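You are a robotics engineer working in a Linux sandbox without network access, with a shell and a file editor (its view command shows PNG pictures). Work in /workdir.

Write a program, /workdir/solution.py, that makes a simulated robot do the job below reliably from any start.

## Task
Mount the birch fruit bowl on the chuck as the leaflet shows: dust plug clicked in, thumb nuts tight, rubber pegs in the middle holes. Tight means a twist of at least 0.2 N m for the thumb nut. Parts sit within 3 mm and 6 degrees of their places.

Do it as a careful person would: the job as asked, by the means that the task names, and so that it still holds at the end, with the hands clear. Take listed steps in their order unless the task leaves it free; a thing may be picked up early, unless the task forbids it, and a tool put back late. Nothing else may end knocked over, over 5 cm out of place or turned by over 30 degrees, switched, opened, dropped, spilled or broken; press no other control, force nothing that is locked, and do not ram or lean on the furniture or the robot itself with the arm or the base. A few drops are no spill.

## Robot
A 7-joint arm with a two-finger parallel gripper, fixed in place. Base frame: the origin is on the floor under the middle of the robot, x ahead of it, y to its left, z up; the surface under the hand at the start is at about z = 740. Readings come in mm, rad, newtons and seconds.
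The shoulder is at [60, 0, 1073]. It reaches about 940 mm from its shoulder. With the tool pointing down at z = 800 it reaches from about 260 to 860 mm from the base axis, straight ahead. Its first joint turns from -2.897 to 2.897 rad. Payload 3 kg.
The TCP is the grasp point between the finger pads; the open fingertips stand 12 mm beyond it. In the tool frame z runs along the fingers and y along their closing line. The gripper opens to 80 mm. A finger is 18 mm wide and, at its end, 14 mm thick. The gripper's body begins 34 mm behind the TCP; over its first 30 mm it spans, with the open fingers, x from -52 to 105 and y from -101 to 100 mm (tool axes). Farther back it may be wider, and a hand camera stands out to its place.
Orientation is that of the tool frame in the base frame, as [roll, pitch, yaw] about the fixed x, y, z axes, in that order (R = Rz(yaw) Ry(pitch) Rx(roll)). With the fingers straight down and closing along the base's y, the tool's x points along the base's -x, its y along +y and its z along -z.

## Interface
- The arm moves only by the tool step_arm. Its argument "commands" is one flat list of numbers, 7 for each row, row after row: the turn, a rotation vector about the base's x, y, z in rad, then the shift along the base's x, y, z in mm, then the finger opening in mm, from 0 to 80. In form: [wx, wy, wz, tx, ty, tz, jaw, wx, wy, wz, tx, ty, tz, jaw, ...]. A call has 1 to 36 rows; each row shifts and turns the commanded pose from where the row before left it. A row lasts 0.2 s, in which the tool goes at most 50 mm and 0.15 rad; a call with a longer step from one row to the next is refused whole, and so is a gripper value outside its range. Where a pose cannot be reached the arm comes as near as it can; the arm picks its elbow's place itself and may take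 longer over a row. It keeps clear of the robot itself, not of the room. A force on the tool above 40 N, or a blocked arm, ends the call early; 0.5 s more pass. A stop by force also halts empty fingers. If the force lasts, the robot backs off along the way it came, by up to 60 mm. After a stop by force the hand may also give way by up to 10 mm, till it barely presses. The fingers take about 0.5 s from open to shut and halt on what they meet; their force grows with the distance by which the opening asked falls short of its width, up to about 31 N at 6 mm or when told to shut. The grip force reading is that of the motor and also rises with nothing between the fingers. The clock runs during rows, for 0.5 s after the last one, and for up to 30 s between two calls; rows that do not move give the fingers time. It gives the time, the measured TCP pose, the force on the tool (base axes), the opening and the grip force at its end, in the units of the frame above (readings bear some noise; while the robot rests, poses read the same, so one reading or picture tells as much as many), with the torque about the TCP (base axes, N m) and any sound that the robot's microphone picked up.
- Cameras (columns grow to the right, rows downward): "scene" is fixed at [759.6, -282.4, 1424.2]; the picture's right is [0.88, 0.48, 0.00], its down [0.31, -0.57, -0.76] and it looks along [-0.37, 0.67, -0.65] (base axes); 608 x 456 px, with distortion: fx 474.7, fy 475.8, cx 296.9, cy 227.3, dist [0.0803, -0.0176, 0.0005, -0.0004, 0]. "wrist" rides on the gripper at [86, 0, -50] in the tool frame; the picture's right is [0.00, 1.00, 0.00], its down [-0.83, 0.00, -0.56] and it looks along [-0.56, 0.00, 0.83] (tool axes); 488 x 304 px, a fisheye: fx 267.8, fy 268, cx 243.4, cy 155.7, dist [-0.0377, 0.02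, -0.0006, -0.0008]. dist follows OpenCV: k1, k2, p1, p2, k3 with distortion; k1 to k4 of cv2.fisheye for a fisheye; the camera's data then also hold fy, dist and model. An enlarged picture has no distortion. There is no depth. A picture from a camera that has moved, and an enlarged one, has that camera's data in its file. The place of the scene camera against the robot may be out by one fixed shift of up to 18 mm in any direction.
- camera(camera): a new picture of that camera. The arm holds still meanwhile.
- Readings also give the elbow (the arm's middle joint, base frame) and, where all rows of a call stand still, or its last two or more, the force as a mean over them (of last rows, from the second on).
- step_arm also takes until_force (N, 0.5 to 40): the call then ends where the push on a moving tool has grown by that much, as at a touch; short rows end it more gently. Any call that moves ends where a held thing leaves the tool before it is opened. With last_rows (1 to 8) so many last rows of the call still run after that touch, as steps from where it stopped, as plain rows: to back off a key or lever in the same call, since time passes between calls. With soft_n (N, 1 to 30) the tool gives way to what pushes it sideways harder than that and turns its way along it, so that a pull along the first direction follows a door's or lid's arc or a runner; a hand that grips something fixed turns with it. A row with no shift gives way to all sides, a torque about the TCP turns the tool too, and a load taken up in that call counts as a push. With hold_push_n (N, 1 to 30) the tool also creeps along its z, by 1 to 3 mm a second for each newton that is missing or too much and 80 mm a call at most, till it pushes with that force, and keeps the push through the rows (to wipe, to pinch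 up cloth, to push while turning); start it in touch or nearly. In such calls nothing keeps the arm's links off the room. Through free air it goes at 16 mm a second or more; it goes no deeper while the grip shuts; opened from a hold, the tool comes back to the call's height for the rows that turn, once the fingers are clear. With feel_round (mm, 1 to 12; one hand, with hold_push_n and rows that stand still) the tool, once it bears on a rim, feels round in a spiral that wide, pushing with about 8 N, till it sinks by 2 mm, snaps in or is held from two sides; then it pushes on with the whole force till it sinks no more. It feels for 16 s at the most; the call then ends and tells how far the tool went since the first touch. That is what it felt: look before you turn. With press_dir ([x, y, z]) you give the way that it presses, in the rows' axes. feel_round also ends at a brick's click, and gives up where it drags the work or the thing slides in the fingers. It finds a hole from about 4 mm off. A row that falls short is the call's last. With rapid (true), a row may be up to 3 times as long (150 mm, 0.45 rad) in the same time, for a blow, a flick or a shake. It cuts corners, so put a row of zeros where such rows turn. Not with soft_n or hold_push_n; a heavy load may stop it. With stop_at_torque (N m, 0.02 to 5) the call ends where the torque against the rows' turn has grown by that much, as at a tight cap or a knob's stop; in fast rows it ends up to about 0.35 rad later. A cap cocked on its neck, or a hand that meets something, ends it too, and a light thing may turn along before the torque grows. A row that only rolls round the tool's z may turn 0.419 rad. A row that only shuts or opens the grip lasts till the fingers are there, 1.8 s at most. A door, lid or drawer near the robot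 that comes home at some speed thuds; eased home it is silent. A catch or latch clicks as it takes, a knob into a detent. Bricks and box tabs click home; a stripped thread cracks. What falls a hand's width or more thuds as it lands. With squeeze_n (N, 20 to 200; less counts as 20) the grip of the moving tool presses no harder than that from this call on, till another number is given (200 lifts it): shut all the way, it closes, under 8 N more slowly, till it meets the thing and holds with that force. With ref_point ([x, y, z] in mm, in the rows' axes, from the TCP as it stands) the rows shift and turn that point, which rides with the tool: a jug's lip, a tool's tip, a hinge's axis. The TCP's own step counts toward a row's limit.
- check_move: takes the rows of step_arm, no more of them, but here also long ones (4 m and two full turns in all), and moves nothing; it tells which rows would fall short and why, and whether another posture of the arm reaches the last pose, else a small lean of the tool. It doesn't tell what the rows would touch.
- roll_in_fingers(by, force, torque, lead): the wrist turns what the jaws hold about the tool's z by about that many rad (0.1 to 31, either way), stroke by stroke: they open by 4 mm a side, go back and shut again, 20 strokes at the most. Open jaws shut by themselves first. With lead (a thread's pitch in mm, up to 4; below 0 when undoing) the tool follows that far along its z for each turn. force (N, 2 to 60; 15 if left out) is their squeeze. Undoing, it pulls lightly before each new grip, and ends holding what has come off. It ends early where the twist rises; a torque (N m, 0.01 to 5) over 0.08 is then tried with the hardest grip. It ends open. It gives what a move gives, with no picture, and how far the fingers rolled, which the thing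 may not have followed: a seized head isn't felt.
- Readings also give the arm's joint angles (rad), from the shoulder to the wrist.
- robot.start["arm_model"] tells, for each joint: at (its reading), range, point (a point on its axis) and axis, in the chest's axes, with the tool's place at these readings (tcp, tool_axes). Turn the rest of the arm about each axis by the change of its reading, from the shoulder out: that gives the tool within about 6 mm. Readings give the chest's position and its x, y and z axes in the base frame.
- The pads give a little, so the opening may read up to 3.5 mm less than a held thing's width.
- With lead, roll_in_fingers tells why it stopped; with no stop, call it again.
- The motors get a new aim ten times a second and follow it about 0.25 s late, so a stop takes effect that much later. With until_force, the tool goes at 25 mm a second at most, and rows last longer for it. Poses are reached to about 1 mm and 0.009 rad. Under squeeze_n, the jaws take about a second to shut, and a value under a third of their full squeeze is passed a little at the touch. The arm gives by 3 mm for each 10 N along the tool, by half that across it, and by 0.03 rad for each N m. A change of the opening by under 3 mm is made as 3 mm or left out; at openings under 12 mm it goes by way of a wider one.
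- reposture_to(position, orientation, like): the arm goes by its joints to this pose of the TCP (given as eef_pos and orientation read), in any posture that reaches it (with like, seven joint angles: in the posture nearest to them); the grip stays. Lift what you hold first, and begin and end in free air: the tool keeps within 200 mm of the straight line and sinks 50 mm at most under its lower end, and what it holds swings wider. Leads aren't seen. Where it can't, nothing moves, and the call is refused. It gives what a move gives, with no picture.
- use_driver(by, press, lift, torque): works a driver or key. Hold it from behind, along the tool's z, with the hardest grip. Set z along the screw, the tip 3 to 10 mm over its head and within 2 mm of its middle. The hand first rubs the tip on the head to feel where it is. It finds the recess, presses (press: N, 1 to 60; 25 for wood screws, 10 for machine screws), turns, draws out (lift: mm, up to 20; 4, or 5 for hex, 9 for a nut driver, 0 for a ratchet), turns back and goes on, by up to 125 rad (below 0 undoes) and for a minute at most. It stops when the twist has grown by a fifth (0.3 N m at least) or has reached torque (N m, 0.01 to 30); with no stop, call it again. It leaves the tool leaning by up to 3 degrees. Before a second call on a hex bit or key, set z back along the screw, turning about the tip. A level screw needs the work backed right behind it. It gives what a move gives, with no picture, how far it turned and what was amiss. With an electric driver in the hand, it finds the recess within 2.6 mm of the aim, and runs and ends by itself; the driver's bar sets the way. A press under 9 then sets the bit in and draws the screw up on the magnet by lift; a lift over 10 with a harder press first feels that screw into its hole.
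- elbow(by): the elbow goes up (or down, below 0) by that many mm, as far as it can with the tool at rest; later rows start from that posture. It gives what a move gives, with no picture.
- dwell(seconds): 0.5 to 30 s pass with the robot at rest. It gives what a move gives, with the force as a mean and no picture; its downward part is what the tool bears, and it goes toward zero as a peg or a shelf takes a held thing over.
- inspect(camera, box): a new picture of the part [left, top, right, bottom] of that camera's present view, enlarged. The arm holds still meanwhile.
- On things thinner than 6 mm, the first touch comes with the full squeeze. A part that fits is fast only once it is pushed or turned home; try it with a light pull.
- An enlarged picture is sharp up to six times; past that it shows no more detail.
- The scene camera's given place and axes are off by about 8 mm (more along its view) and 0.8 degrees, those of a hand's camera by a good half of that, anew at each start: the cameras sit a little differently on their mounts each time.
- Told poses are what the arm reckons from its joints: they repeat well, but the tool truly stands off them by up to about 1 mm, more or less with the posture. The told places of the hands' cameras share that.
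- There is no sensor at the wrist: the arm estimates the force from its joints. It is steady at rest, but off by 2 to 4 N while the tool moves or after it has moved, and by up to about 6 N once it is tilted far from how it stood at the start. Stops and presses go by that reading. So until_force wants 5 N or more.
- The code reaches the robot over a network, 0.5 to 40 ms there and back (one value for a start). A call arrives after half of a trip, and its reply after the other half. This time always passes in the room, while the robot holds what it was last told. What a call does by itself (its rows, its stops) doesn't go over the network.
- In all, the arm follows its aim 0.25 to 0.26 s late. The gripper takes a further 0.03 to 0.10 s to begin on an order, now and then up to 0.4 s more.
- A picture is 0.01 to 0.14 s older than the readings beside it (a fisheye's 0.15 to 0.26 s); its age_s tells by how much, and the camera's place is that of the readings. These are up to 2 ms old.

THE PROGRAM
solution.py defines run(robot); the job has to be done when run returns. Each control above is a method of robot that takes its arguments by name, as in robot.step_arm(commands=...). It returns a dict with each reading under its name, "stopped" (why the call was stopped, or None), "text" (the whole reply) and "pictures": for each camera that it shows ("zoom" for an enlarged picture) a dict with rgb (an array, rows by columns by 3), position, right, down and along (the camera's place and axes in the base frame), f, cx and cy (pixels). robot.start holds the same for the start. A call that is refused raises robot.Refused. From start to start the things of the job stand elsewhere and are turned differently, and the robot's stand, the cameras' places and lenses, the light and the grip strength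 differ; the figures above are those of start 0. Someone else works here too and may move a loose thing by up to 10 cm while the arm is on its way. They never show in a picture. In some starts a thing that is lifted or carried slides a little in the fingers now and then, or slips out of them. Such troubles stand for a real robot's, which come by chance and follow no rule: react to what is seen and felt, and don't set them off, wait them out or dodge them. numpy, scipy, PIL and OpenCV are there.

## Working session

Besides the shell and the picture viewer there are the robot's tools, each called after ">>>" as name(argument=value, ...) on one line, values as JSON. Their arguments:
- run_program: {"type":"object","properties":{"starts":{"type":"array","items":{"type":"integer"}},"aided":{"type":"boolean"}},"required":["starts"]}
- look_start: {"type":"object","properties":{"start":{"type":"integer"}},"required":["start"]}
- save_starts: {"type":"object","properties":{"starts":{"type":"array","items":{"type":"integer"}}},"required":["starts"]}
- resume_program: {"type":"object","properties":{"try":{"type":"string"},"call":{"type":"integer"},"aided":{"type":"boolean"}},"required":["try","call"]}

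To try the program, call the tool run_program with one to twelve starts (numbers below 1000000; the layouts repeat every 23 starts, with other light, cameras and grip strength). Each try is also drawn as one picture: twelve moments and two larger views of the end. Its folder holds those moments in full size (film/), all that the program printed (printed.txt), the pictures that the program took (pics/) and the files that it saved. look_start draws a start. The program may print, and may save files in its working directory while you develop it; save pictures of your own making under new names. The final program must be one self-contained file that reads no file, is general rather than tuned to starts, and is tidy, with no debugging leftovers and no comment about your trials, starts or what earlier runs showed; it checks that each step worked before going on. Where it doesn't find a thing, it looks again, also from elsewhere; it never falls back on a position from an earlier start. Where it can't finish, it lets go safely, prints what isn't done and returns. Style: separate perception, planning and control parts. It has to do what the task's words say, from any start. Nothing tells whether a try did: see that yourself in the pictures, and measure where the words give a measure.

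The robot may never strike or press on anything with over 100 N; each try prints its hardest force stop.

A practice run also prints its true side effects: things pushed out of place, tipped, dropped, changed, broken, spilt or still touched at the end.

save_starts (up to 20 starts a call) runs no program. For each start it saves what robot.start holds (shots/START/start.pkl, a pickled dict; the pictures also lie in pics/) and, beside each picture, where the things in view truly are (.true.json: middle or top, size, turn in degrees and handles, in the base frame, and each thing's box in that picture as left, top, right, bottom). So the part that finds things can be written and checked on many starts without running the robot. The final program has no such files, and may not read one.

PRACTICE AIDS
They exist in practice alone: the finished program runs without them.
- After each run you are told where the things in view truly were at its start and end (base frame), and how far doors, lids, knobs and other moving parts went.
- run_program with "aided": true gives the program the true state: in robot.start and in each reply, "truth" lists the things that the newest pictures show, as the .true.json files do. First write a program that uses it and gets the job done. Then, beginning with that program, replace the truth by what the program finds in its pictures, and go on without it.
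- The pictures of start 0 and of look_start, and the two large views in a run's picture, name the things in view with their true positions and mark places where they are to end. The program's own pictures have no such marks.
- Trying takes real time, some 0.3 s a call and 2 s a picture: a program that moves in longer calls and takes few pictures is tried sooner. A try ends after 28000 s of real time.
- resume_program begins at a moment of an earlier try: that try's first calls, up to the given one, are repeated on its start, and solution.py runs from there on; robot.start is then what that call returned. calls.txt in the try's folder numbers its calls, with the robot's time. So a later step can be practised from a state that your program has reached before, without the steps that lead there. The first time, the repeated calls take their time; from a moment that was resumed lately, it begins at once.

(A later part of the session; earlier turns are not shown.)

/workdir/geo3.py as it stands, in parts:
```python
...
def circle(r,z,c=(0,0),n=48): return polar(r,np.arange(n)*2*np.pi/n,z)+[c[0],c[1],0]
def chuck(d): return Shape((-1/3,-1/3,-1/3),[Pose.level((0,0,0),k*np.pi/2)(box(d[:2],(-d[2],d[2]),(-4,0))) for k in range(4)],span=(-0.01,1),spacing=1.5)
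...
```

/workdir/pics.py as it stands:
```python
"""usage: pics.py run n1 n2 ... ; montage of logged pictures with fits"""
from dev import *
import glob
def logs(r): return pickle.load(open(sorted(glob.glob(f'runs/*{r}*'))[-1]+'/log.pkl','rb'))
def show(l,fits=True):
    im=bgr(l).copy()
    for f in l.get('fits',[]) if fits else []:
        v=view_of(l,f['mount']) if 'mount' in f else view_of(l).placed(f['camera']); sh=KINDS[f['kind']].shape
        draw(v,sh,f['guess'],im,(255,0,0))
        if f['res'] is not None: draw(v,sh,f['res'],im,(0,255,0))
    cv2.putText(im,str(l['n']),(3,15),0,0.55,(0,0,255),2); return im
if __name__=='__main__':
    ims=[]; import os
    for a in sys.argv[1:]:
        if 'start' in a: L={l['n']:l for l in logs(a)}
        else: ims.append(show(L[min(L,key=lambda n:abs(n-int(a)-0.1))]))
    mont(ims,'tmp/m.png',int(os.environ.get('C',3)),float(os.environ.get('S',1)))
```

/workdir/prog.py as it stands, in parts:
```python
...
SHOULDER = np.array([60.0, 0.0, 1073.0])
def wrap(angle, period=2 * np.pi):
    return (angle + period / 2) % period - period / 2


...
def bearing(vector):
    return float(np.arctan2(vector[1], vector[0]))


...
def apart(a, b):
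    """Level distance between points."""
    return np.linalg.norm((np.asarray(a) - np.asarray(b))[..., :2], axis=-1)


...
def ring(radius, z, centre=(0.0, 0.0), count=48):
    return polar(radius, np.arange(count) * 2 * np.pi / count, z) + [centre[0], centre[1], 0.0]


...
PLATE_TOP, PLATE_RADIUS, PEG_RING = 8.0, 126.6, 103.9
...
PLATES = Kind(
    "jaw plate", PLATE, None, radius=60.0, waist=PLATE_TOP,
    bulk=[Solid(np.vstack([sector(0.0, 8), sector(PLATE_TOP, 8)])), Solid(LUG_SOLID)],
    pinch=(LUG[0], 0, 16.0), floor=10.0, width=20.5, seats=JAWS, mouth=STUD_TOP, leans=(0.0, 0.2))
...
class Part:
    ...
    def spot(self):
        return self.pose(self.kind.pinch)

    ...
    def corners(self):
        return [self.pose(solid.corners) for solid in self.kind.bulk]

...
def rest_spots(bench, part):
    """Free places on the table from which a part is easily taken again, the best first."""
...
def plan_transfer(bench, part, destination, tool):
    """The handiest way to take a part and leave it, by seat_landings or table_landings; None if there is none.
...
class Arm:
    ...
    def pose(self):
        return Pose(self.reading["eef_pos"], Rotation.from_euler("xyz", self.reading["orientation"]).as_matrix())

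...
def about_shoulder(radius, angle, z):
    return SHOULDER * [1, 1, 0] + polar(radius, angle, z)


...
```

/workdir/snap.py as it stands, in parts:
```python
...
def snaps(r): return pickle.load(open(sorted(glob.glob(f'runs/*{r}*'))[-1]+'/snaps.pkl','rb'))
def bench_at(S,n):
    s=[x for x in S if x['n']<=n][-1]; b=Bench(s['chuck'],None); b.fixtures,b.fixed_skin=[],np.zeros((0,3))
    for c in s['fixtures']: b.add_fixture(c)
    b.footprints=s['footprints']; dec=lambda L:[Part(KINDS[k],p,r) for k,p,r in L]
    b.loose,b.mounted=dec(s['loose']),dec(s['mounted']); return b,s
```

```bash
cd /workdir && cat src/65_scout.py src/70_job.py
```

```text
# ============================================================================
# Control: looking round
# ============================================================================

TABLE_HEIGHT = 740.0
SURVEY_HEIGHT = 390.0       # of the camera over the bench; the hand then clears the leaflet
SURVEY_POINTS = ((430, -0.15), (430, -0.65), (720, -0.6), (720, -0.2), (720, 0.2), (720, 0.6), (430, 0.85), (430, 0.35))
FAR_VIEWS = (0.0, -0.9, 0.9, 1.8)
CLOSE_VIEWS = ((-1.4, 0.0), (-0.9, 0.45), (0.0, 0.55), (0.0, -0.3), (1.57, 0.0), (1.57, 0.45), (2.9, 0.4), (3.1, -0.1))


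class Trouble(Exception):
    """A step has not worked."""


def about_shoulder(radius, angle, z):
    return SHOULDER * [1, 1, 0] + polar(radius, angle, z)


def survey_stations(arm, chuck, offset=0.0):
    ahead, table = bearing(chuck.p - SHOULDER), chuck.p[2] - JAW_HEIGHT
    return [plan_station(arm.lens, about_shoulder(radius, ahead + side + offset, table), SURVEY_HEIGHT)
            for radius, side in SURVEY_POINTS]


def look_from(arm, pose, points=None):
    """A picture from a pose that is reached through free air."""
    arm.move(pose)
    arm.raise_elbow()
    return arm.look(points)


def spot_chuck(arm):
    """The chuck's rough pose: guessed from the fixed camera, else swept for, and confirmed from the hand."""
    height = TABLE_HEIGHT + JAW_HEIGHT
    guesses = [fit.pose.p for fit in find_chuck(View(arm.robot.start["pictures"]["scene"]), height)[:2]]
    for guess in guesses + [about_shoulder(560, angle, height) for angle in (0.0, -0.5, 0.5, 1.0, -1.0)]:
        station = plan_station(arm.lens, np.r_[guess[:2], height], SURVEY_HEIGHT - JAW_HEIGHT)
        fits = find_chuck(look_from(arm, station), height)
        if fits and fits[0].support > 0.7:
            return Pose.level(np.r_[fits[0].pose.p[:2], height], fits[0].pose.yaw)
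    raise Trouble("the chuck was not found")


def scan(arm, bench, kinds, any_lie):
    """Takes a closer look at whatever in the camera's view may be a missing part, and enters those that are."""
    wide = arm.look()
    for kind in kinds:
        for part in bench.guesses(wide, kind) if bench.missing(kind) else []:
            if bench.missing(kind) and bench.is_new(part):
                if bench.sight(arm.look_at(part), part, any_lie) and bench.is_new(part):
                    bench.enter(part)


def map_bench(arm):
    """Calibrates the hand camera on the chuck, looks over the bench and returns the map."""
    chuck = spot_chuck(arm)
    ahead, distance = bearing(chuck.p - SHOULDER), apart(chuck.p, SHOULDER)
    behind = grown(chuck.p + polar(260, ahead, 60), 170.0)
    board = [look_from(arm, Pose.tool(about_shoulder(distance - 60, ahead + side, chuck.p[2] + 220), ahead - side, -0.3), behind)
             for side in (0.16, 0.0, -0.16)]
    views = [look_from(arm, plan_station(arm.lens, chuck.p, SURVEY_HEIGHT - JAW_HEIGHT, side), chuck(ring(110, 0)))
             for side in FAR_VIEWS]
    arm.move(Pose.tool(chuck.p + UP * 220, ahead))
    for stand_off in (190.0, 230.0):
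        poses = [aimed_at(arm.lens, chuck.p, ahead + side, stand_off, pitch) for side, pitch in CLOSE_VIEWS]
        views += [look_from(arm, pose, chuck(ring(95, 0))) for pose in poses if min(reach([pose])) > 0]
        if calibration := calibrate(views, chuck):
            break
    else:
        raise Trouble("the chuck was not seen clearly")
    arm.mount, chuck = calibration
    bench = Bench(chuck, find_leaflet([view.placed(view.camera @ arm.mount) for view in board], chuck.p[2] - JAW_HEIGHT))
    arm.move(Pose.tool(chuck.p + UP * 220, ahead))
    for station in survey_stations(arm, chuck):
        if any(map(bench.missing, KINDS)):
            arm.move(station)
            arm.raise_elbow()
            scan(arm, bench, sorted(KINDS, key=lambda kind: -kind.radius), any_lie=False)
    bench.add_rack()
    return bench
# ============================================================================
# Control: the job
# ============================================================================

TOUCH = 7.0                 # N
STROKE = 4.6                # the wrist's turn for each new grip on a nut
NUT_STROKES = 10            # six turns of thread, and the rest with the pads slipping on the seated nut
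TIGHT = 0.2                 # N m
SEAT_PLAY = 2.5
MOST_TROUBLES, MOST_STEPS = 8, 80


class Job:
    """Takes the parts to the chuck one by one, checks each, and sorts out what goes wrong."""

    def __init__(self, robot):
        self.arm = Arm(robot)
        self.bench = None
        self.aim = self.arm.pose
        self.load, self.held = None, None
        self.lost = []

    def run(self):
        bench = self.bench = map_bench(self.arm)
        most_mounted = troubles = 0
        for _ in range(MOST_STEPS):
            try:
                self.tidy_up()
                kinds = bench.outstanding()
                if kinds in ([], [BOWLS]):
                    self.check_pegs()
                if not kinds:
                    return
                self.advance(kinds[0])
            except Trouble as trouble:
                print(f"Trouble: {trouble}.")
                bench.shunned.append(self.aim)
                troubles += 1
                if troubles == MOST_TROUBLES:
                    break
            if len(bench.mounted) > most_mounted:
                most_mounted, troubles = len(bench.mounted), 0
        raise Trouble("too many tries have failed")

    def advance(self, kind):
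        """Mounts one part of this kind, or sets one aside that can't go straight on or is in the way."""
        if not any(part.kind is kind for part in self.bench.loose) and not self.search(kind):
            raise Trouble(f"a {kind.name} was not found")
        for part, seat in itertools.product(self.bench.loose, self.bench.free_seats(kind) if kind.proud else []):
            if part.kind is kind and apart(part.pose.p, seat.p) < 4.0 and part.pose.p[2] < seat.p[2] + 3.0:
                return self.drive_home(part, seat.raised(-kind.proud))
        part, destination = plan_next(self.bench, kind, self.arm.pose)
        if part is None:
            raise Trouble(f"no {kind.name} can be taken where it is")
        landing = self.take(part, destination)
        if destination is table_landings:
            self.set_aside(landing)
        else:
            self.put_on_chuck(landing @ self.held)

    # ---- moving about

    def move(self, *goals, **options):
        stopped = self.arm.move(*goals, **options)
        self.check_load()
        return stopped

    def check_load(self):
        if self.load and abs(self.arm.width - self.load.kind.width) > 5.0:
            part, self.load = self.load, None
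            part.pose = Pose(self.bench.ground(self.arm.pose.p, -UP)) @ Pose(part.kind.middle * [-1, -1, 0])
            raise self.lose(part, "slipped out of the fingers")

    def travel(self, goal):
        solids = hand_solids(max(self.arm.width, self.arm.opening))
        solids += load_solids(self.load.kind, self.held) if self.load else []
        self.aim, route = goal, plan_route(Room(self.bench), solids, self.arm.pose, goal)
        if route is None:
            raise Trouble("there is no free way")
        if stopped := self.move(*route):
            raise Trouble(f"the arm stopped on its way: {stopped}")
        self.arm.raise_elbow()

    def tour(self, stations):
        """Goes to one station after the other, leaving out those that the hand can't get to."""
        for station in stations:
            try:
                self.travel(station)
            except Trouble:
                continue
            yield station

    def back_off(self):
        self.move(backed(self.arm.pose, HOVER), step=25.0)

    # ---- finding parts again

    def lose(self, part, what):
        self.bench.remove(part)
        self.lost.append(part)
        return Trouble(f"a {part.kind.name} {what}")

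    def tidy_up(self):
        """After a trouble: sets down what is still held, and looks for what has gone from its place."""
        if self.load:
            _, landing = plan_landing(Room(self.bench), self.load.kind, table_landings(self.bench, self.load)(self.held))
            if landing is None:
                raise Trouble("there is no free place on the table")
            self.set_aside(landing)
        while self.lost:
            part = self.lost.pop()
            self.search(part.kind, plan_vantages(Room(self.bench), self.arm.lens, part.middle, 320.0))

    def search(self, kind, nearby=()):
        """Looks from the nearby stations and then all over the bench, till a part of this kind turns up."""
        bench, missing = self.bench, self.bench.missing(kind)
        stations = [*nearby, *survey_stations(self.arm, bench.chuck, 0.1),
                    *plan_vantages(Room(bench), self.arm.lens, bench.chuck.p + UP * 75.0, 320.0),
                    *survey_stations(self.arm, bench.chuck, -0.15)]
        for _ in self.tour(stations if missing else []):
            scan(self.arm, bench, [kind], any_lie=True)
            if bench.missing(kind) < missing:
                return True
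        return False

    # ---- taking and leaving

    def line_up(self, part, destination):
        """Brings the open hand over a part, as seen from close by, and returns the plan for taking it."""
        arm, seen = self.arm, False
        arm.opening = part.kind.width + TAKE_SLACK
        for _ in range(5):
            plan = plan_transfer(self.bench, part, destination, arm.pose)
            if plan is None:
                raise Trouble(f"a {part.kind.name} can't be taken as it lies")
            hover = backed(plan.hand, HOVER)
            if seen and apart(hover.p, arm.pose.p) < 15 and np.linalg.norm(hover.turn_to(arm.pose)) < 0.3:
                return plan
            self.travel(hover)
            seen = self.bench.sight(arm.look_at(part), part)
            if not seen:
                raise self.lose(part, "is no longer where it was seen")
        raise Trouble(f"no settled way was found to take a {part.kind.name}")

    def take(self, part, destination):
        """Takes a part and lifts it clear. Returns the tool pose at which to leave it."""
        arm, width, plan = self.arm, part.kind.width, self.line_up(part, destination)
        self.move(backed(plan.hand, HOVER - 15.0), plan.hand, step=12.0, until_force=TOUCH)
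        if np.linalg.norm(arm.pose.p - plan.hand.p) > 3.5:
            self.back_off()
            raise Trouble(f"the hand stopped short of a {part.kind.name}")
        arm.grip(width + 12.0, width + 8.0, width + 4.0, width, 0.0)
        if abs(arm.width - width) > 3.0:
            arm.grip(width + TAKE_SLACK)
            self.back_off()
            raise Trouble(f"the fingers did not shut on a {part.kind.name}")
        self.bench.remove(part)
        slip = plan.hand.inverse()(arm.pose.p) * [1, 0, 1]
        self.load, self.held = part, Pose(plan.held.p - slip, plan.held.R)
        self.move(*plan.way_out, step=12.0, rest=0)
        return plan.landing

    def lower(self, hand, clearance):
        """Lowers the load gently from this far above a tool pose till it rests. Returns by how much it fell short."""
        self.move(hand.raised(clearance), step=5.0, rest=1)
        self.move(hand.raised(-1.5), step=2.0, until_force=TOUCH)
        return self.arm.pose.p[2] - hand.p[2]

    def let_go(self):
        part, self.load = self.load, None
        part.pose = self.arm.pose @ self.held
        self.arm.grip(part.kind.width + LEAVE_SLACK)
        self.back_off()
        return part

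    def set_aside(self, landing):
        self.travel(landing.raised(30.0))
        self.lower(landing.raised(-3.0), 15.0)
        part = self.let_go()
        if not self.bench.sight(self.arm.look_at(part), part):
            raise self.lose(part, "did not stay where it was set down")
        part.rested = part.upright or part.kind is PEGS
        self.bench.loose.append(part)

    def insert(self, goal, depth):
        """Lines the load up with its seat by sight and lowers it in. Returns by how much it fell short."""
        arm, part = self.arm, self.load
        self.travel(goal.raised(depth + 14.0) @ self.held.inverse())
        part.pose = arm.pose @ self.held
        view = arm.look_at(part, Part(part.kind, goal), margin=max(15.0, 45.0 - part.kind.radius))
        pose = sight_held(view, part, arm.pose)
        if pose is None:
            raise Trouble(f"a {part.kind.name} is not seen between the fingers")
        part.pose, self.held = pose, arm.pose.inverse() @ pose
        hand = self.bench.sight_seat(view, Part(part.kind, goal), part.corners()) @ goal @ self.held.inverse()
        # The bowl isn't felt in: its rim would prise the pegs out.
        if self.lower(hand, depth + 3.0) > 1.2 and part.kind is not BOWLS:
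            arm.wait(3, hold_push_n=10, feel_round=3, press_dir=[0, 0, -1])
            self.check_load()
        return arm.pose.p[2] - hand.p[2]

    def put_on_chuck(self, goal):
        kind = self.load.kind
        depth = kind.mouth - kind.proud
        for nudge in [np.zeros(3), *polar(0.8, 2.4 * np.arange(6))]:
            if self.insert(goal.moved(nudge), depth) < min(4.5, 0.6 * depth):
                break
            self.move(self.arm.pose.raised(depth + 10.0), step=15.0)
        else:
            raise Trouble(f"a {kind.name} does not go into its place")
        part = self.let_go()
        part.pose = goal
        self.bench.loose.append(part)
        self.drive_home(part, goal.raised(-kind.proud))

    # ---- making fast and checking

    def sits_at(self, part, seat):
        """Looks whether a part sits in its seat, and from other sides too before it is taken not to."""
        found = None
        vantages = plan_vantages(Room(self.bench, part), self.arm.lens, part.middle, 170.0)
        for _ in itertools.chain([self.arm.pose], self.tour(vantages)):
            pose = self.bench.sight_placed(self.arm.look_at(part, margin=max(15.0, 45.0 - part.kind.radius)), part)
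            if pose is None:
                continue
            offset = pose(part.kind.middle) - seat(part.kind.middle)
            if offset[2] < SEAT_PLAY and apart(offset, 0.0) < SEAT_PLAY and Part(part.kind, pose).upright:
                return True
            if found:
                break
            found = pose
        if found is None:
            raise self.lose(part, "is not in its place")
        part.pose = found
        return False

    def drive_home(self, part, seat):
        """Presses or screws a part home as its kind needs, and enters it as mounted once it is seen to sit there."""
        make_fast = {PLUGS: self.press_down, NUTS: self.screw_down, PEGS: self.press_down}.get(part.kind)
        seated = self.sits_at(part, part.pose) and not part.kind.proud
        if not seated and make_fast:
            make_fast(part, seat)
            part.pose = seat
            seated = self.sits_at(part, seat)
        if not seated:
            raise Trouble(f"a {part.kind.name} does not sit right")
        self.bench.remove(part)
        self.bench.mounted.append(Part(part.kind, seat))

    def check_pegs(self):
        """Makes sure that all pegs are still in their seats."""
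        for peg in [part for part in self.bench.mounted if part.kind is PEGS]:
            if not self.sits_at(peg, peg.pose):
                self.bench.remove(peg)
                self.bench.loose.append(peg)
                raise Trouble("a rubber peg has been knocked askew")

    def press_down(self, part, seat):
        """Presses on a part's top with the shut fingertips."""
        arm, top = self.arm, part.kind.body[:, 2].max()
        room, solids = Room(self.bench, part), hand_solids(0.0)
        homes = [Pose.tool(seat.p + UP * (top + 12.0), heading) for heading in np.arange(16) * np.pi / 8]
        home = min(homes, key=lambda pose: awkwardness(room, solids, pose) + np.linalg.norm(arm.pose.turn_to(pose)))
        arm.opening = 0.0
        self.travel(home.raised(35.0))
        self.move(home.raised(part.kind.mouth + 3.0), step=15.0, rest=1)
        for force in (20.0, 31.0):
            self.move(home.raised(-2.0 - force / 2.5), step=1.5, until_force=force)
            if arm.heard:
                break
        self.move(home.raised(30.0), step=30.0, rest=0)
        arm.opening = part.kind.width + TAKE_SLACK
        self.move(home.raised(HOVER - 10.0), rest=3)

    def screw_down(self, part, seat):
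        """Turns a nut clockwise by more than its thread is long, and on till it holds the wrist back twice running."""
        start = Pose.tool(seat.p + UP * 30.0, bearing(seat.p - SHOULDER) + WRIST_MIDDLE + STROKE / 2)
        self.arm.opening = NUTS.width + LEAVE_SLACK
        self.travel(start.raised(35.0))
        self.move(start, step=12.0, until_force=TOUCH)
        for count in range(1, NUT_STROKES + 6):
            self.stroke(start, STROKE)
            if count >= NUT_STROKES and all(self.stroke(start, 1.6, stop_at_torque=TIGHT) for _ in range(2)):
                self.back_off()
                return
        self.back_off()
        raise Trouble("a thumb nut does not come tight")

    def stroke(self, start, angle, **options):
        """Grips, turns clockwise, lets go and turns back. Returns why the turn ended early, or None."""
        arm = self.arm
        arm.opening = 0.0
        stopped = arm.spin(-angle, 0.385, sink=angle / (2 * np.pi), **options)
        arm.opening = NUTS.width + LEAVE_SLACK
        arm.spin(wrist_angle(start) - wrist_angle(arm.pose), 0.385)
        arm.move(start, rest=0)
        return stopped

    # ---- the end

    def withdraw(self):
        """Sets down anything still held and brings the open hand clear."""
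        try:
            if self.load:
                self.tidy_up()
        except Trouble:
            if self.load:
                self.arm.move(self.arm.pose.raised(self.bench.table - self.arm.pose.p[2]), until_force=TOUCH)
        self.arm.grip(min(80.0, self.arm.width + TAKE_SLACK))
        self.arm.move(self.arm.pose.raised(80.0))


def run(robot):
    job = Job(robot)
    try:
        job.run()
        print("The bowl is mounted.")
    except (Trouble, robot.Refused) as trouble:
        undone = job.bench.outstanding() if job.bench else KINDS
        print(f"Stopped: {trouble}. Not done: {', '.join(kind.name for kind in undone) or 'the last check'}.")
    job.withdraw()
```

```bash
cd /workdir && cat dev.py t_sim.py resume.py snap.py tr.sh sm.sh
```

```text
import sys, pickle, numpy as np
sys.path.insert(0,'/workdir')
from prog import *
np.set_printoptions(suppress=True,linewidth=200,precision=2)
STD=('t','eef_pos','orientation','contact_force','wrist_torque','width','grip_force','joint angles','stopped','text','truth','pictures','elbow','chest position','chest axes','arm_model',"joints allow a turn about the tool's z of")
class Spy:
    def __init__(s,robot,verbose=True):
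        s.r=robot; s.start=robot.start; s.Refused=robot.Refused; s.log=[]; s.tag=''; s.extra=None; s.last=robot.start; s.n=0; s.f=open('trace.txt','w'); s.truth=robot.start.get('truth')
    def __getattr__(s,name):
        def call(**k):
            r=getattr(s.r,name)(**k); s.n+=1
            if 'truth' in r: s.truth=r['truth']
            if 'eef_pos' in r:
                s.last=r
                o={a:b for a,b in k.items() if a!='commands'}
                if 'commands' in k:
                    c=np.reshape(k['commands'],(-1,7)); o=f"{len(c)}r d={c[:,3:6].sum(0).round(1).tolist()} j={c[-1,6]:.0f} {o or ''}"
                ex=[l for l in r['text'].split('\n') if l.split(':')[0] not in STD]
                print(s.n,name,o,'-> t',r['t'],r['eef_pos'],r['orientation'],'F',r['contact_force'],'T',r['wrist_torque'],'w',r['width'],r['grip_force'],'q7',r['joint angles'][6],ex or '',file=s.f,flush=True)
            else: print(s.n,name,k if name!='check_move' else r['text'],file=s.f,flush=True)
            for n,p in r.get('pictures',{}).items():
                s.log.append(dict(n=s.n,extra=s.extra,tag=s.tag,pic=p,cam=k.get('camera'),st={a:s.last[a] for a in STD[:8]},truth=r.get('truth')))
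            return r
        return call
    def note(s,*a): print('#',*a,file=s.f,flush=True)
    def save(s): pickle.dump(s.log,open('log.pkl','wb'))
def cal0():
    p,R,cp,cy=pickle.load(open('/workdir/tmp/cal0.pkl','rb')); return Pose(p,R),Pose.level(cp,cy)
def cube(c,h): return np.array(c,float)+np.array(list(itertools.product((-h,h),repeat=3)))
def side(v,c,xr,zr,res,grid=5):
    c=np.array(c,float); d=unit((c-v.camera.p)*[1,1,0]); e=np.cross(d,UP)
    X,Z=np.meshgrid(np.arange(xr[0],xr[1],res),np.arange(zr[1],zr[0],-res))
    im=v.sample(v.rgb,v.project(c+X[...,None]*e+Z[...,None]*UP))[...,::-1].astype(np.uint8).copy()
    for x in np.arange(np.ceil(xr[0]/grid)*grid,xr[1],grid):
        for z in np.arange(np.ceil(zr[0]/grid)*grid,zr[1],grid): cv2.circle(im,(int(round((x-xr[0])/res)),int(round((zr[1]-z)/res))),1 if x and z else 2,(0,255,0),-1)
    return im
def bgr(l): return np.ascontiguousarray((l['pic']['rgb'] if isinstance(l,dict) else l.rgb)[...,::-1]).astype(np.uint8)
sys.path.insert(0,'/workdir/tmp')
from mont import mont

def tool_of(l):
    st=l['st']; return Pose(st['eef_pos'],Rotation.from_euler('xyz',st['orientation']).as_matrix())
LENS=np.array([86.2,0,-50.45])
def view_of(l,mount=Pose(),lens=None):
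    """lens: told_lens.p for the TCP-based position (None: the told position)"""
    if l['cam']=='scene': return View(l['pic'])
    T=tool_of(l); v=View(l['pic'],[T(grown(s,1.2)) for s in fingers(l['st']['width'])])
    return v.placed((v.camera if lens is None else Pose(T(lens),v.camera.R))@mount)
def draw(v,shape,pose,im=None,col=(0,255,0),k=1):
    im=bgr(v).copy() if im is None else im
    p,n=shape.outline(v,pose)
    for q in v.project(pose(p)): cv2.circle(im,(int(round(q[0]*k)),int(round(q[1]*k))),0 if k<2 else 1,col,-1)
    return im
"""planner-only simulation. usage: t_sim.py mode seed0 count ; modes: plain, moved, slip"""
from snap import *
import prog,time
RUNS=[R[5:] for R in sorted(glob.glob('runs/03[12]_*'))]
def fresh(r):
    S=snaps(r); b,s=bench_at(S,S[0]['n']); return b,s['tool']
def free_place(b,part,centre,radius,rng,lean=0.0,yaw=None):
    known=Solid(grown(np.concatenate(b.footprints),(0,0,100.)))
    for _ in range(300):
        R=turn(polar(lean,rng.uniform(0,6.28)))@turn(UP*(part.pose.yaw if yaw is None else yaw)); q=Part(part.kind,Pose(R=R)@Pose(-part.kind.middle))
        c=np.r_[centre[:2],b.table-q.bottom]+polar(radius*np.sqrt(rng.uniform()),rng.uniform(0,6.28)); q.pose=q.pose.moved(c)
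        if known.distance(c)<-5 and Room(b,part).gap([Solid(x) for x in q.corners()],Pose(UP*3))>2.9 and apart(c,b.chuck.p)>60+part.kind.radius: return q.pose
def sim(r,mode,rng,verbose=False):
    b,tool=fresh(r); log=[]; ev=rng.integers(0,18) if mode!='plain' else -1; info=''
    if mode=='moved':
        p=[x for x in b.loose if x.kind is not PEGS][rng.integers(10)]; q=free_place(b,p,p.middle,100,rng,yaw=p.pose.yaw+rng.normal(0,0.3)); p.pose=q or p.pose; info=f'{p.kind.name} r{apart(p.middle,b.chuck.p):.0f}'
    for step in range(45):
        ks=b.outstanding()
        if not ks: return True,info,log
        part,dest=plan_next(b,ks[0],tool)
        if part is None: return False,info,log
        t=plan_transfer(b,part,dest,tool); k=part.kind
        sk=k is PLATES and abs(wrap(t.hand.heading-part.pose.yaw,np.pi/2))>0.1
        sp=reach([t.hand,backed(t.hand,HOVER),t.landing])
        if dest is table_landings or t.cost>25 or not part.upright: log.append(f"{k.name.split()[1]}{'*' if dest is table_landings else ''}{'SKEW' if sk else ''}{'' if part.upright else '~'}:{t.cost:.0f}{'B' if sp.bend<0 else ''}")
        b.remove(part); tool=backed(t.landing,HOVER)
        if mode=='slip' and step==ev:
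            u=rng.uniform(); c=t.hand.p*(1-u)+t.landing.p*u; lean=0.0 if k.radius>20 else rng.choice([0,np.pi/2,np.pi/2,np.pi][k is PEGS:])
            q=None
            for rad in (50,100,150): q=q or free_place(b,part,c,rad,rng,lean)
            if q: part.pose=q; part.rested=False; b.loose.append(part); info=f'{k.name} lean {lean:.1f} r{apart(part.middle,b.chuck.p):.0f} d{apart(part.middle,SHOULDER):.0f} m{len(b.mounted)}'; log=['SLIP']; continue
        part.pose=t.landing@t.held
        if dest is table_landings:
            lean=part.pose.lean; new=0.0 if lean<0.42 else np.pi/2 if lean<2.6 else np.pi
            if abs(new-lean)>1e-3:
                ax=unit(np.cross(UP,part.pose.R[:,2])); m=part.middle; part.pose=Pose(m,turn(ax*(new-lean))@part.pose.R)@Pose(-k.middle); part.pose=part.pose.raised(b.table-part.bottom)
            part.rested=part.upright or k is PEGS; b.loose.append(part)
        else: b.mounted.append(Part(k,part.pose.raised(-k.proud)))
    return False,info+' LOOP',log[:12]
if __name__=='__main__':
    mode,s0,n=sys.argv[1],int(sys.argv[2]),int(sys.argv[3])
    for s in range(s0,s0+n):
        t0=time.time(); r=RUNS[s%12]; ok,info,log=sim(r,mode,np.random.default_rng(s)); print(s,r[-2:],'ok' if ok else 'FAIL',info,*log,f'{time.time()-t0:.0f}s',flush=True)
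"""helpers for resumed experiments: state from the snaps of an earlier run"""
import sys,os; sys.path.insert(0,'/workdir')
from dev import *
import glob,re
def load(run,name): return pickle.load(open(sorted(glob.glob(f'/workdir/runs/*{run}*'))[-1]+'/'+name,'rb'))
from snap import bench_at
def which(robot,cands):
    """the (run, call) whose logged pose equals the resumed one"""
    p=robot.start['eef_pos']
    for run in cands:
        for l in open(sorted(glob.glob(f'/workdir/runs/*{run}*'))[-1]+'/trace.txt'):
            m=re.search(r'-> t (\S+) (\[.*?\])',l)
            if m and abs(float(m[1])-robot.start['t'])<0.35 and np.linalg.norm(np.subtract(eval(m[2]),p))<2: return run,int(l.split()[0])
    raise Exception(f"unknown moment {robot.start['t']} {p}")
def job_at(spy,run,n):
    j=Job(spy); j.bench,s=bench_at(load(run,'snaps.pkl'),n); j.arm.mount=s['mount']; j.arm.told_lens=s['told_lens']; return j
from pics import *
def snaps(r): return pickle.load(open(sorted(glob.glob(f'runs/*{r}*'))[-1]+'/snaps.pkl','rb'))
def bench_at(S,n):
    s=[x for x in S if x['n']<=n][-1]; b=Bench(s['chuck'],None); b.fixtures,b.fixed_skin=[],np.zeros((0,3))
    for c in s['fixtures']: b.add_fixture(c)
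    b.footprints=s['footprints']; dec=lambda L:[Part(KINDS[k],p,r) for k,p,r in L]
    b.loose,b.mounted=dec(s['loose']),dec(s['mounted']); return b,s
#!/bin/bash
# usage: tr.sh run [from [to]] ; compact trace (N=1: notes only)
R=$(ls -d runs/*$1* | tail -1)
awk -v a=${2:-0} -v b=${3:-99999} '/^[0-9]/{n=$1} n>=a&&n<=b' $R/trace.txt | grep -v ' inspect \| camera ' | { if [ -n "$N" ]; then awk '/^[0-9]/{n=$1} /^#/{print n,$0}'; else cat; fi; } | sed -E -e 's/step_arm //; s/the force on the tool changed by as much as was asked[^"]*/FORCE/; s/, /,/g; s/ q7 [-0-9.]*//; s/ T \[[^]]*\]//; s/\[.mean force: [^]]*\].\]//; s/ +/ /g; s/(\] )\[[-0-9.,]*\] F/\1F/' | cut -c1-${W:-200}
#!/bin/bash
# summary of runs: sm.sh 032
for R in runs/*$1*; do python3 - $R <<'P'
import sys,re
T=open(sys.argv[1]+'/trace.txt').read().split('\n'); o=[]
def col(tag,f): return [f(l) for l in T if l.startswith('# '+tag)]
ins={}
for l in T:
    if l.startswith('# LOWER'): low=float(l.split()[-1])
    if l.startswith('# INSERT'): k=l.split()[3]; ins.setdefault(k,[]).append(f"{low:.0f}>{float(l.split()[-1]):.0f}" if low>1.5 else '.')
held=[float(re.search(r'(\d\.\d\d)/',l)[1]) for l in T if l.startswith('# HELD')]
slid=[l[7:].replace('  ',' ') for l in T if l.startswith('# HELD') and ('NONE' in l or max(abs(float(x)) for x in re.search(r'\[(.*?)\]',l)[1].split())>2)]
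fs=[float(re.search(r'(\d\.\d\d)/',l)[1]) for l in T if l.startswith('# SIGHT') and 'False' in l]
ts=[float(re.search(r'(\d\.\d\d)/',l)[1]) for l in T if l.startswith('# SIGHT') and 'True' in l]
print(sys.argv[1][-3:],col('MAP',lambda l:l.split('missing')[1].replace(', ','')[:9]),'aside',sum(l.endswith('aside') for l in T),'false',len(fs),max(fs,default=0),'true',min(ts,default=0),'held',min(held,default=0),' '.join(k+':'+' '.join(v).replace('. ','.') for k,v in ins.items()),*slid,*[l for l in T if l.startswith('# TRUTH') and not l.endswith(' 0') and 'leaflet' not in l])
P
done
```

```bash
cd /workdir && grep -h "check_move" runs/03[4-7]*/trace.txt | cut -c1-420 | head -12; echo; grep -h -A2 "check_move" runs/023*/trace.txt | cut -c1-300 | sort -R | head -14; cat ex_post.py | head -40
```

```text
2 check_move would fall short: row 14, 15 (row 14: joint 5, 6 at its end (1 is at the shoulder); short by 5.0 mm and 0.035 rad; another posture of the arm reaches the last pose)
3 check_move would fall short: row 12, 13 (row 12: joint 5, 6 at its end (1 is at the shoulder); short by 4.0 mm and 0.017 rad; another posture of the arm reaches the last pose)
4 check_move would fall short: row 6, 20 (row 6: joint 5, 6 at its end (1 is at the shoulder); short by 1.0 mm and 0.052 rad; another posture of the arm reaches the last pose)
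5 check_move would fall short: row 6, 8, 10, 12, 14, 15, 16, 17, 18 (row 6: joint 5, 6 at its end (1 is at the shoulder); short by 1.0 mm and 0.052 rad; another posture of the arm reaches the last pose)
6 check_move would fall short: row 6, 7, 8, 11, 16, 17, 18, 19, 20 (row 6: joint 5, 6 at its end (1 is at the shoulder); short by 37.0 mm and 0.0 rad; another posture of the arm reaches the last pose)

from resume import *
import time
def run(robot):
    s=Spy(robot); j=job_at(s,'032_start73',115); arm=j.arm; arm.opening=0.0
    def show(t): print(t,arm.pose.p,'w %.1f tilt %.2f'%(wrist_angle(arm.pose),np.pi-arm.pose.lean),arm.reading['joint angles'],arm.reading['t'],arm.width,[l[:100] for l in arm.reading['text'].split('\n') if l.split(':')[0] not in STD])
    a=arm.pose; b=bearing(a.p-SHOULDER); n=0
    for like in (1,0):
     for z,d in ((1100,520),(1000,520),(1200,450),(1100,650),(1100,380)):
      for w in (2.5,0.8,-0.8,3.3):
        home=Pose.tool(about_shoulder(d,b,z),b+w); n+=1
        try:
            arm.reading=s.reposture_to(position=home.p.tolist(),orientation=Rotation.from_matrix(home.R).as_euler('xyz').tolist(),**(dict(like=[b,0,0,2.0,0,1.1,-w]) if like else {})); show(f'repost {n} {like} {z} {d} {w}')
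            if abs(arm.reading['joint angles'][4])<1: return
        except robot.Refused as e: print(n,end=' ')grep: runs/023*/trace.txt: No such file or directory
```

```bash
cd /workdir && cat > t_map.py <<'E'
from snap import *
import prog
def draw_bench(b,marks=(),S=0.62):
    W,H=int(1000*S),int(800*S); im=np.full((H,W,3),255,np.uint8); c=b.chuck.p
    px=lambda p:np.int32(np.stack([W/2-(np.asarray(p)[...,1]-c[1])*S,H/2-(np.asarray(p)[...,0]-c[0])*S],-1))
    poly=lambda P,col,t=1:cv2.polylines(im,[cv2.convexHull(px(P))],True,col,t)
    poly(np.concatenate(b.footprints),(200,200,200))
    for r in (300,400,700,800): poly(about_shoulder(r,np.linspace(0,6.28,200),0),(255,220,200))
    poly(ring(PLATE_RADIUS,0)+c,(180,180,255))
    for f in b.fixtures: poly(f,(0,0,0))
    for p in b.loose+b.mounted:
        for x in p.corners(): poly(x,(0,130,0) if p in b.loose else (200,0,0))
    for m in marks: cv2.circle(im,tuple(px(m).tolist()),3,(0,0,255),-1)
    return im
if __name__=='__main__':
    ims=[]
    for r in sys.argv[1:]:
        S=snaps(r); b,s=bench_at(S,S[0]['n']); marks=[]
        for p in b.loose:
            if p.kind is PLATES:
                t=plan_transfer(b,p,seat_landings,s['tool']); a=plan_transfer(b,p,table_landings,s['tool']); sp=rest_spots(b,p)
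                d=lambda t: f'{t.cost:.0f} rel {wrap(t.hand.heading-p.pose.yaw):.2f} pitch {np.pi-t.hand.lean:.2f}' if t else None
                print(r,p.spot.round(),f'd {apart(p.spot,SHOULDER):.0f} yaw-b {wrap(p.pose.yaw-bearing(p.spot-SHOULDER)):.2f}','seat',d(t),'aside',d(a),len(sp))
                if not t or t.cost>30: marks+=sp
        ims.append(draw_bench(b,marks))
    cv2.imwrite('tmp/m.png',np.hstack(ims))
E
python3 t_map.py 032_start73 032_start80 032_start76
```

```text
032_start73 [413.  58. 753.] d 358 yaw-b 0.90 seat 47 rel -0.35 pitch 0.00 aside None 0
032_start73 [722. 331. 753.] d 740 yaw-b 1.47 seat 4 rel 0.00 pitch 0.00 aside 1 rel -1.57 pitch 0.00 4
032_start73 [455. 298. 754.] d 495 yaw-b -0.74 seat 3 rel 0.00 pitch 0.00 aside 2 rel 0.00 pitch 0.00 4
032_start73 [657. 157. 755.] d 618 yaw-b 1.08 seat 7 rel -0.00 pitch 0.15 aside 3 rel -1.57 pitch 0.00 4
032_start80 [170. 425. 752.] d 439 yaw-b -0.55 seat 3 rel 0.00 pitch 0.00 aside 3 rel 0.00 pitch 0.00 2
032_start80 [ 48. 649. 752.] d 649 yaw-b 1.38 seat 2 rel -0.00 pitch 0.00 aside 1 rel -1.57 pitch 0.00 4
032_start80 [312. 635. 751.] d 683 yaw-b -2.20 seat 16 rel 0.00 pitch 0.15 aside 13 rel -3.14 pitch 0.45 4
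032_start80 [202. 854. 752.] d 866 yaw-b -2.37 seat 68 rel -0.35 pitch 0.75 aside 58 rel -1.22 pitch 0.55 4
032_start76 [276. 546. 753.] d 588 yaw-b 1.12 seat 2 rel -0.00 pitch 0.00 aside 1 rel -1.57 pitch 0.00 4
032_start76 [483. 702. 753.] d 820 yaw-b 1.47 seat None aside 14 rel -1.57 pitch 0.30 1
032_start76 [122. 672. 752.] d 674 yaw-b -0.95 seat 2 rel 0.00 pitch 0.00 aside 2 rel 1.57 pitch 0.00 3
032_start76 [317. 821. 751.] d 860 yaw-b -2.80 seat 46 rel 0.00 pitch 0.65 aside 38 rel 0.00 pitch 0.65 4
```

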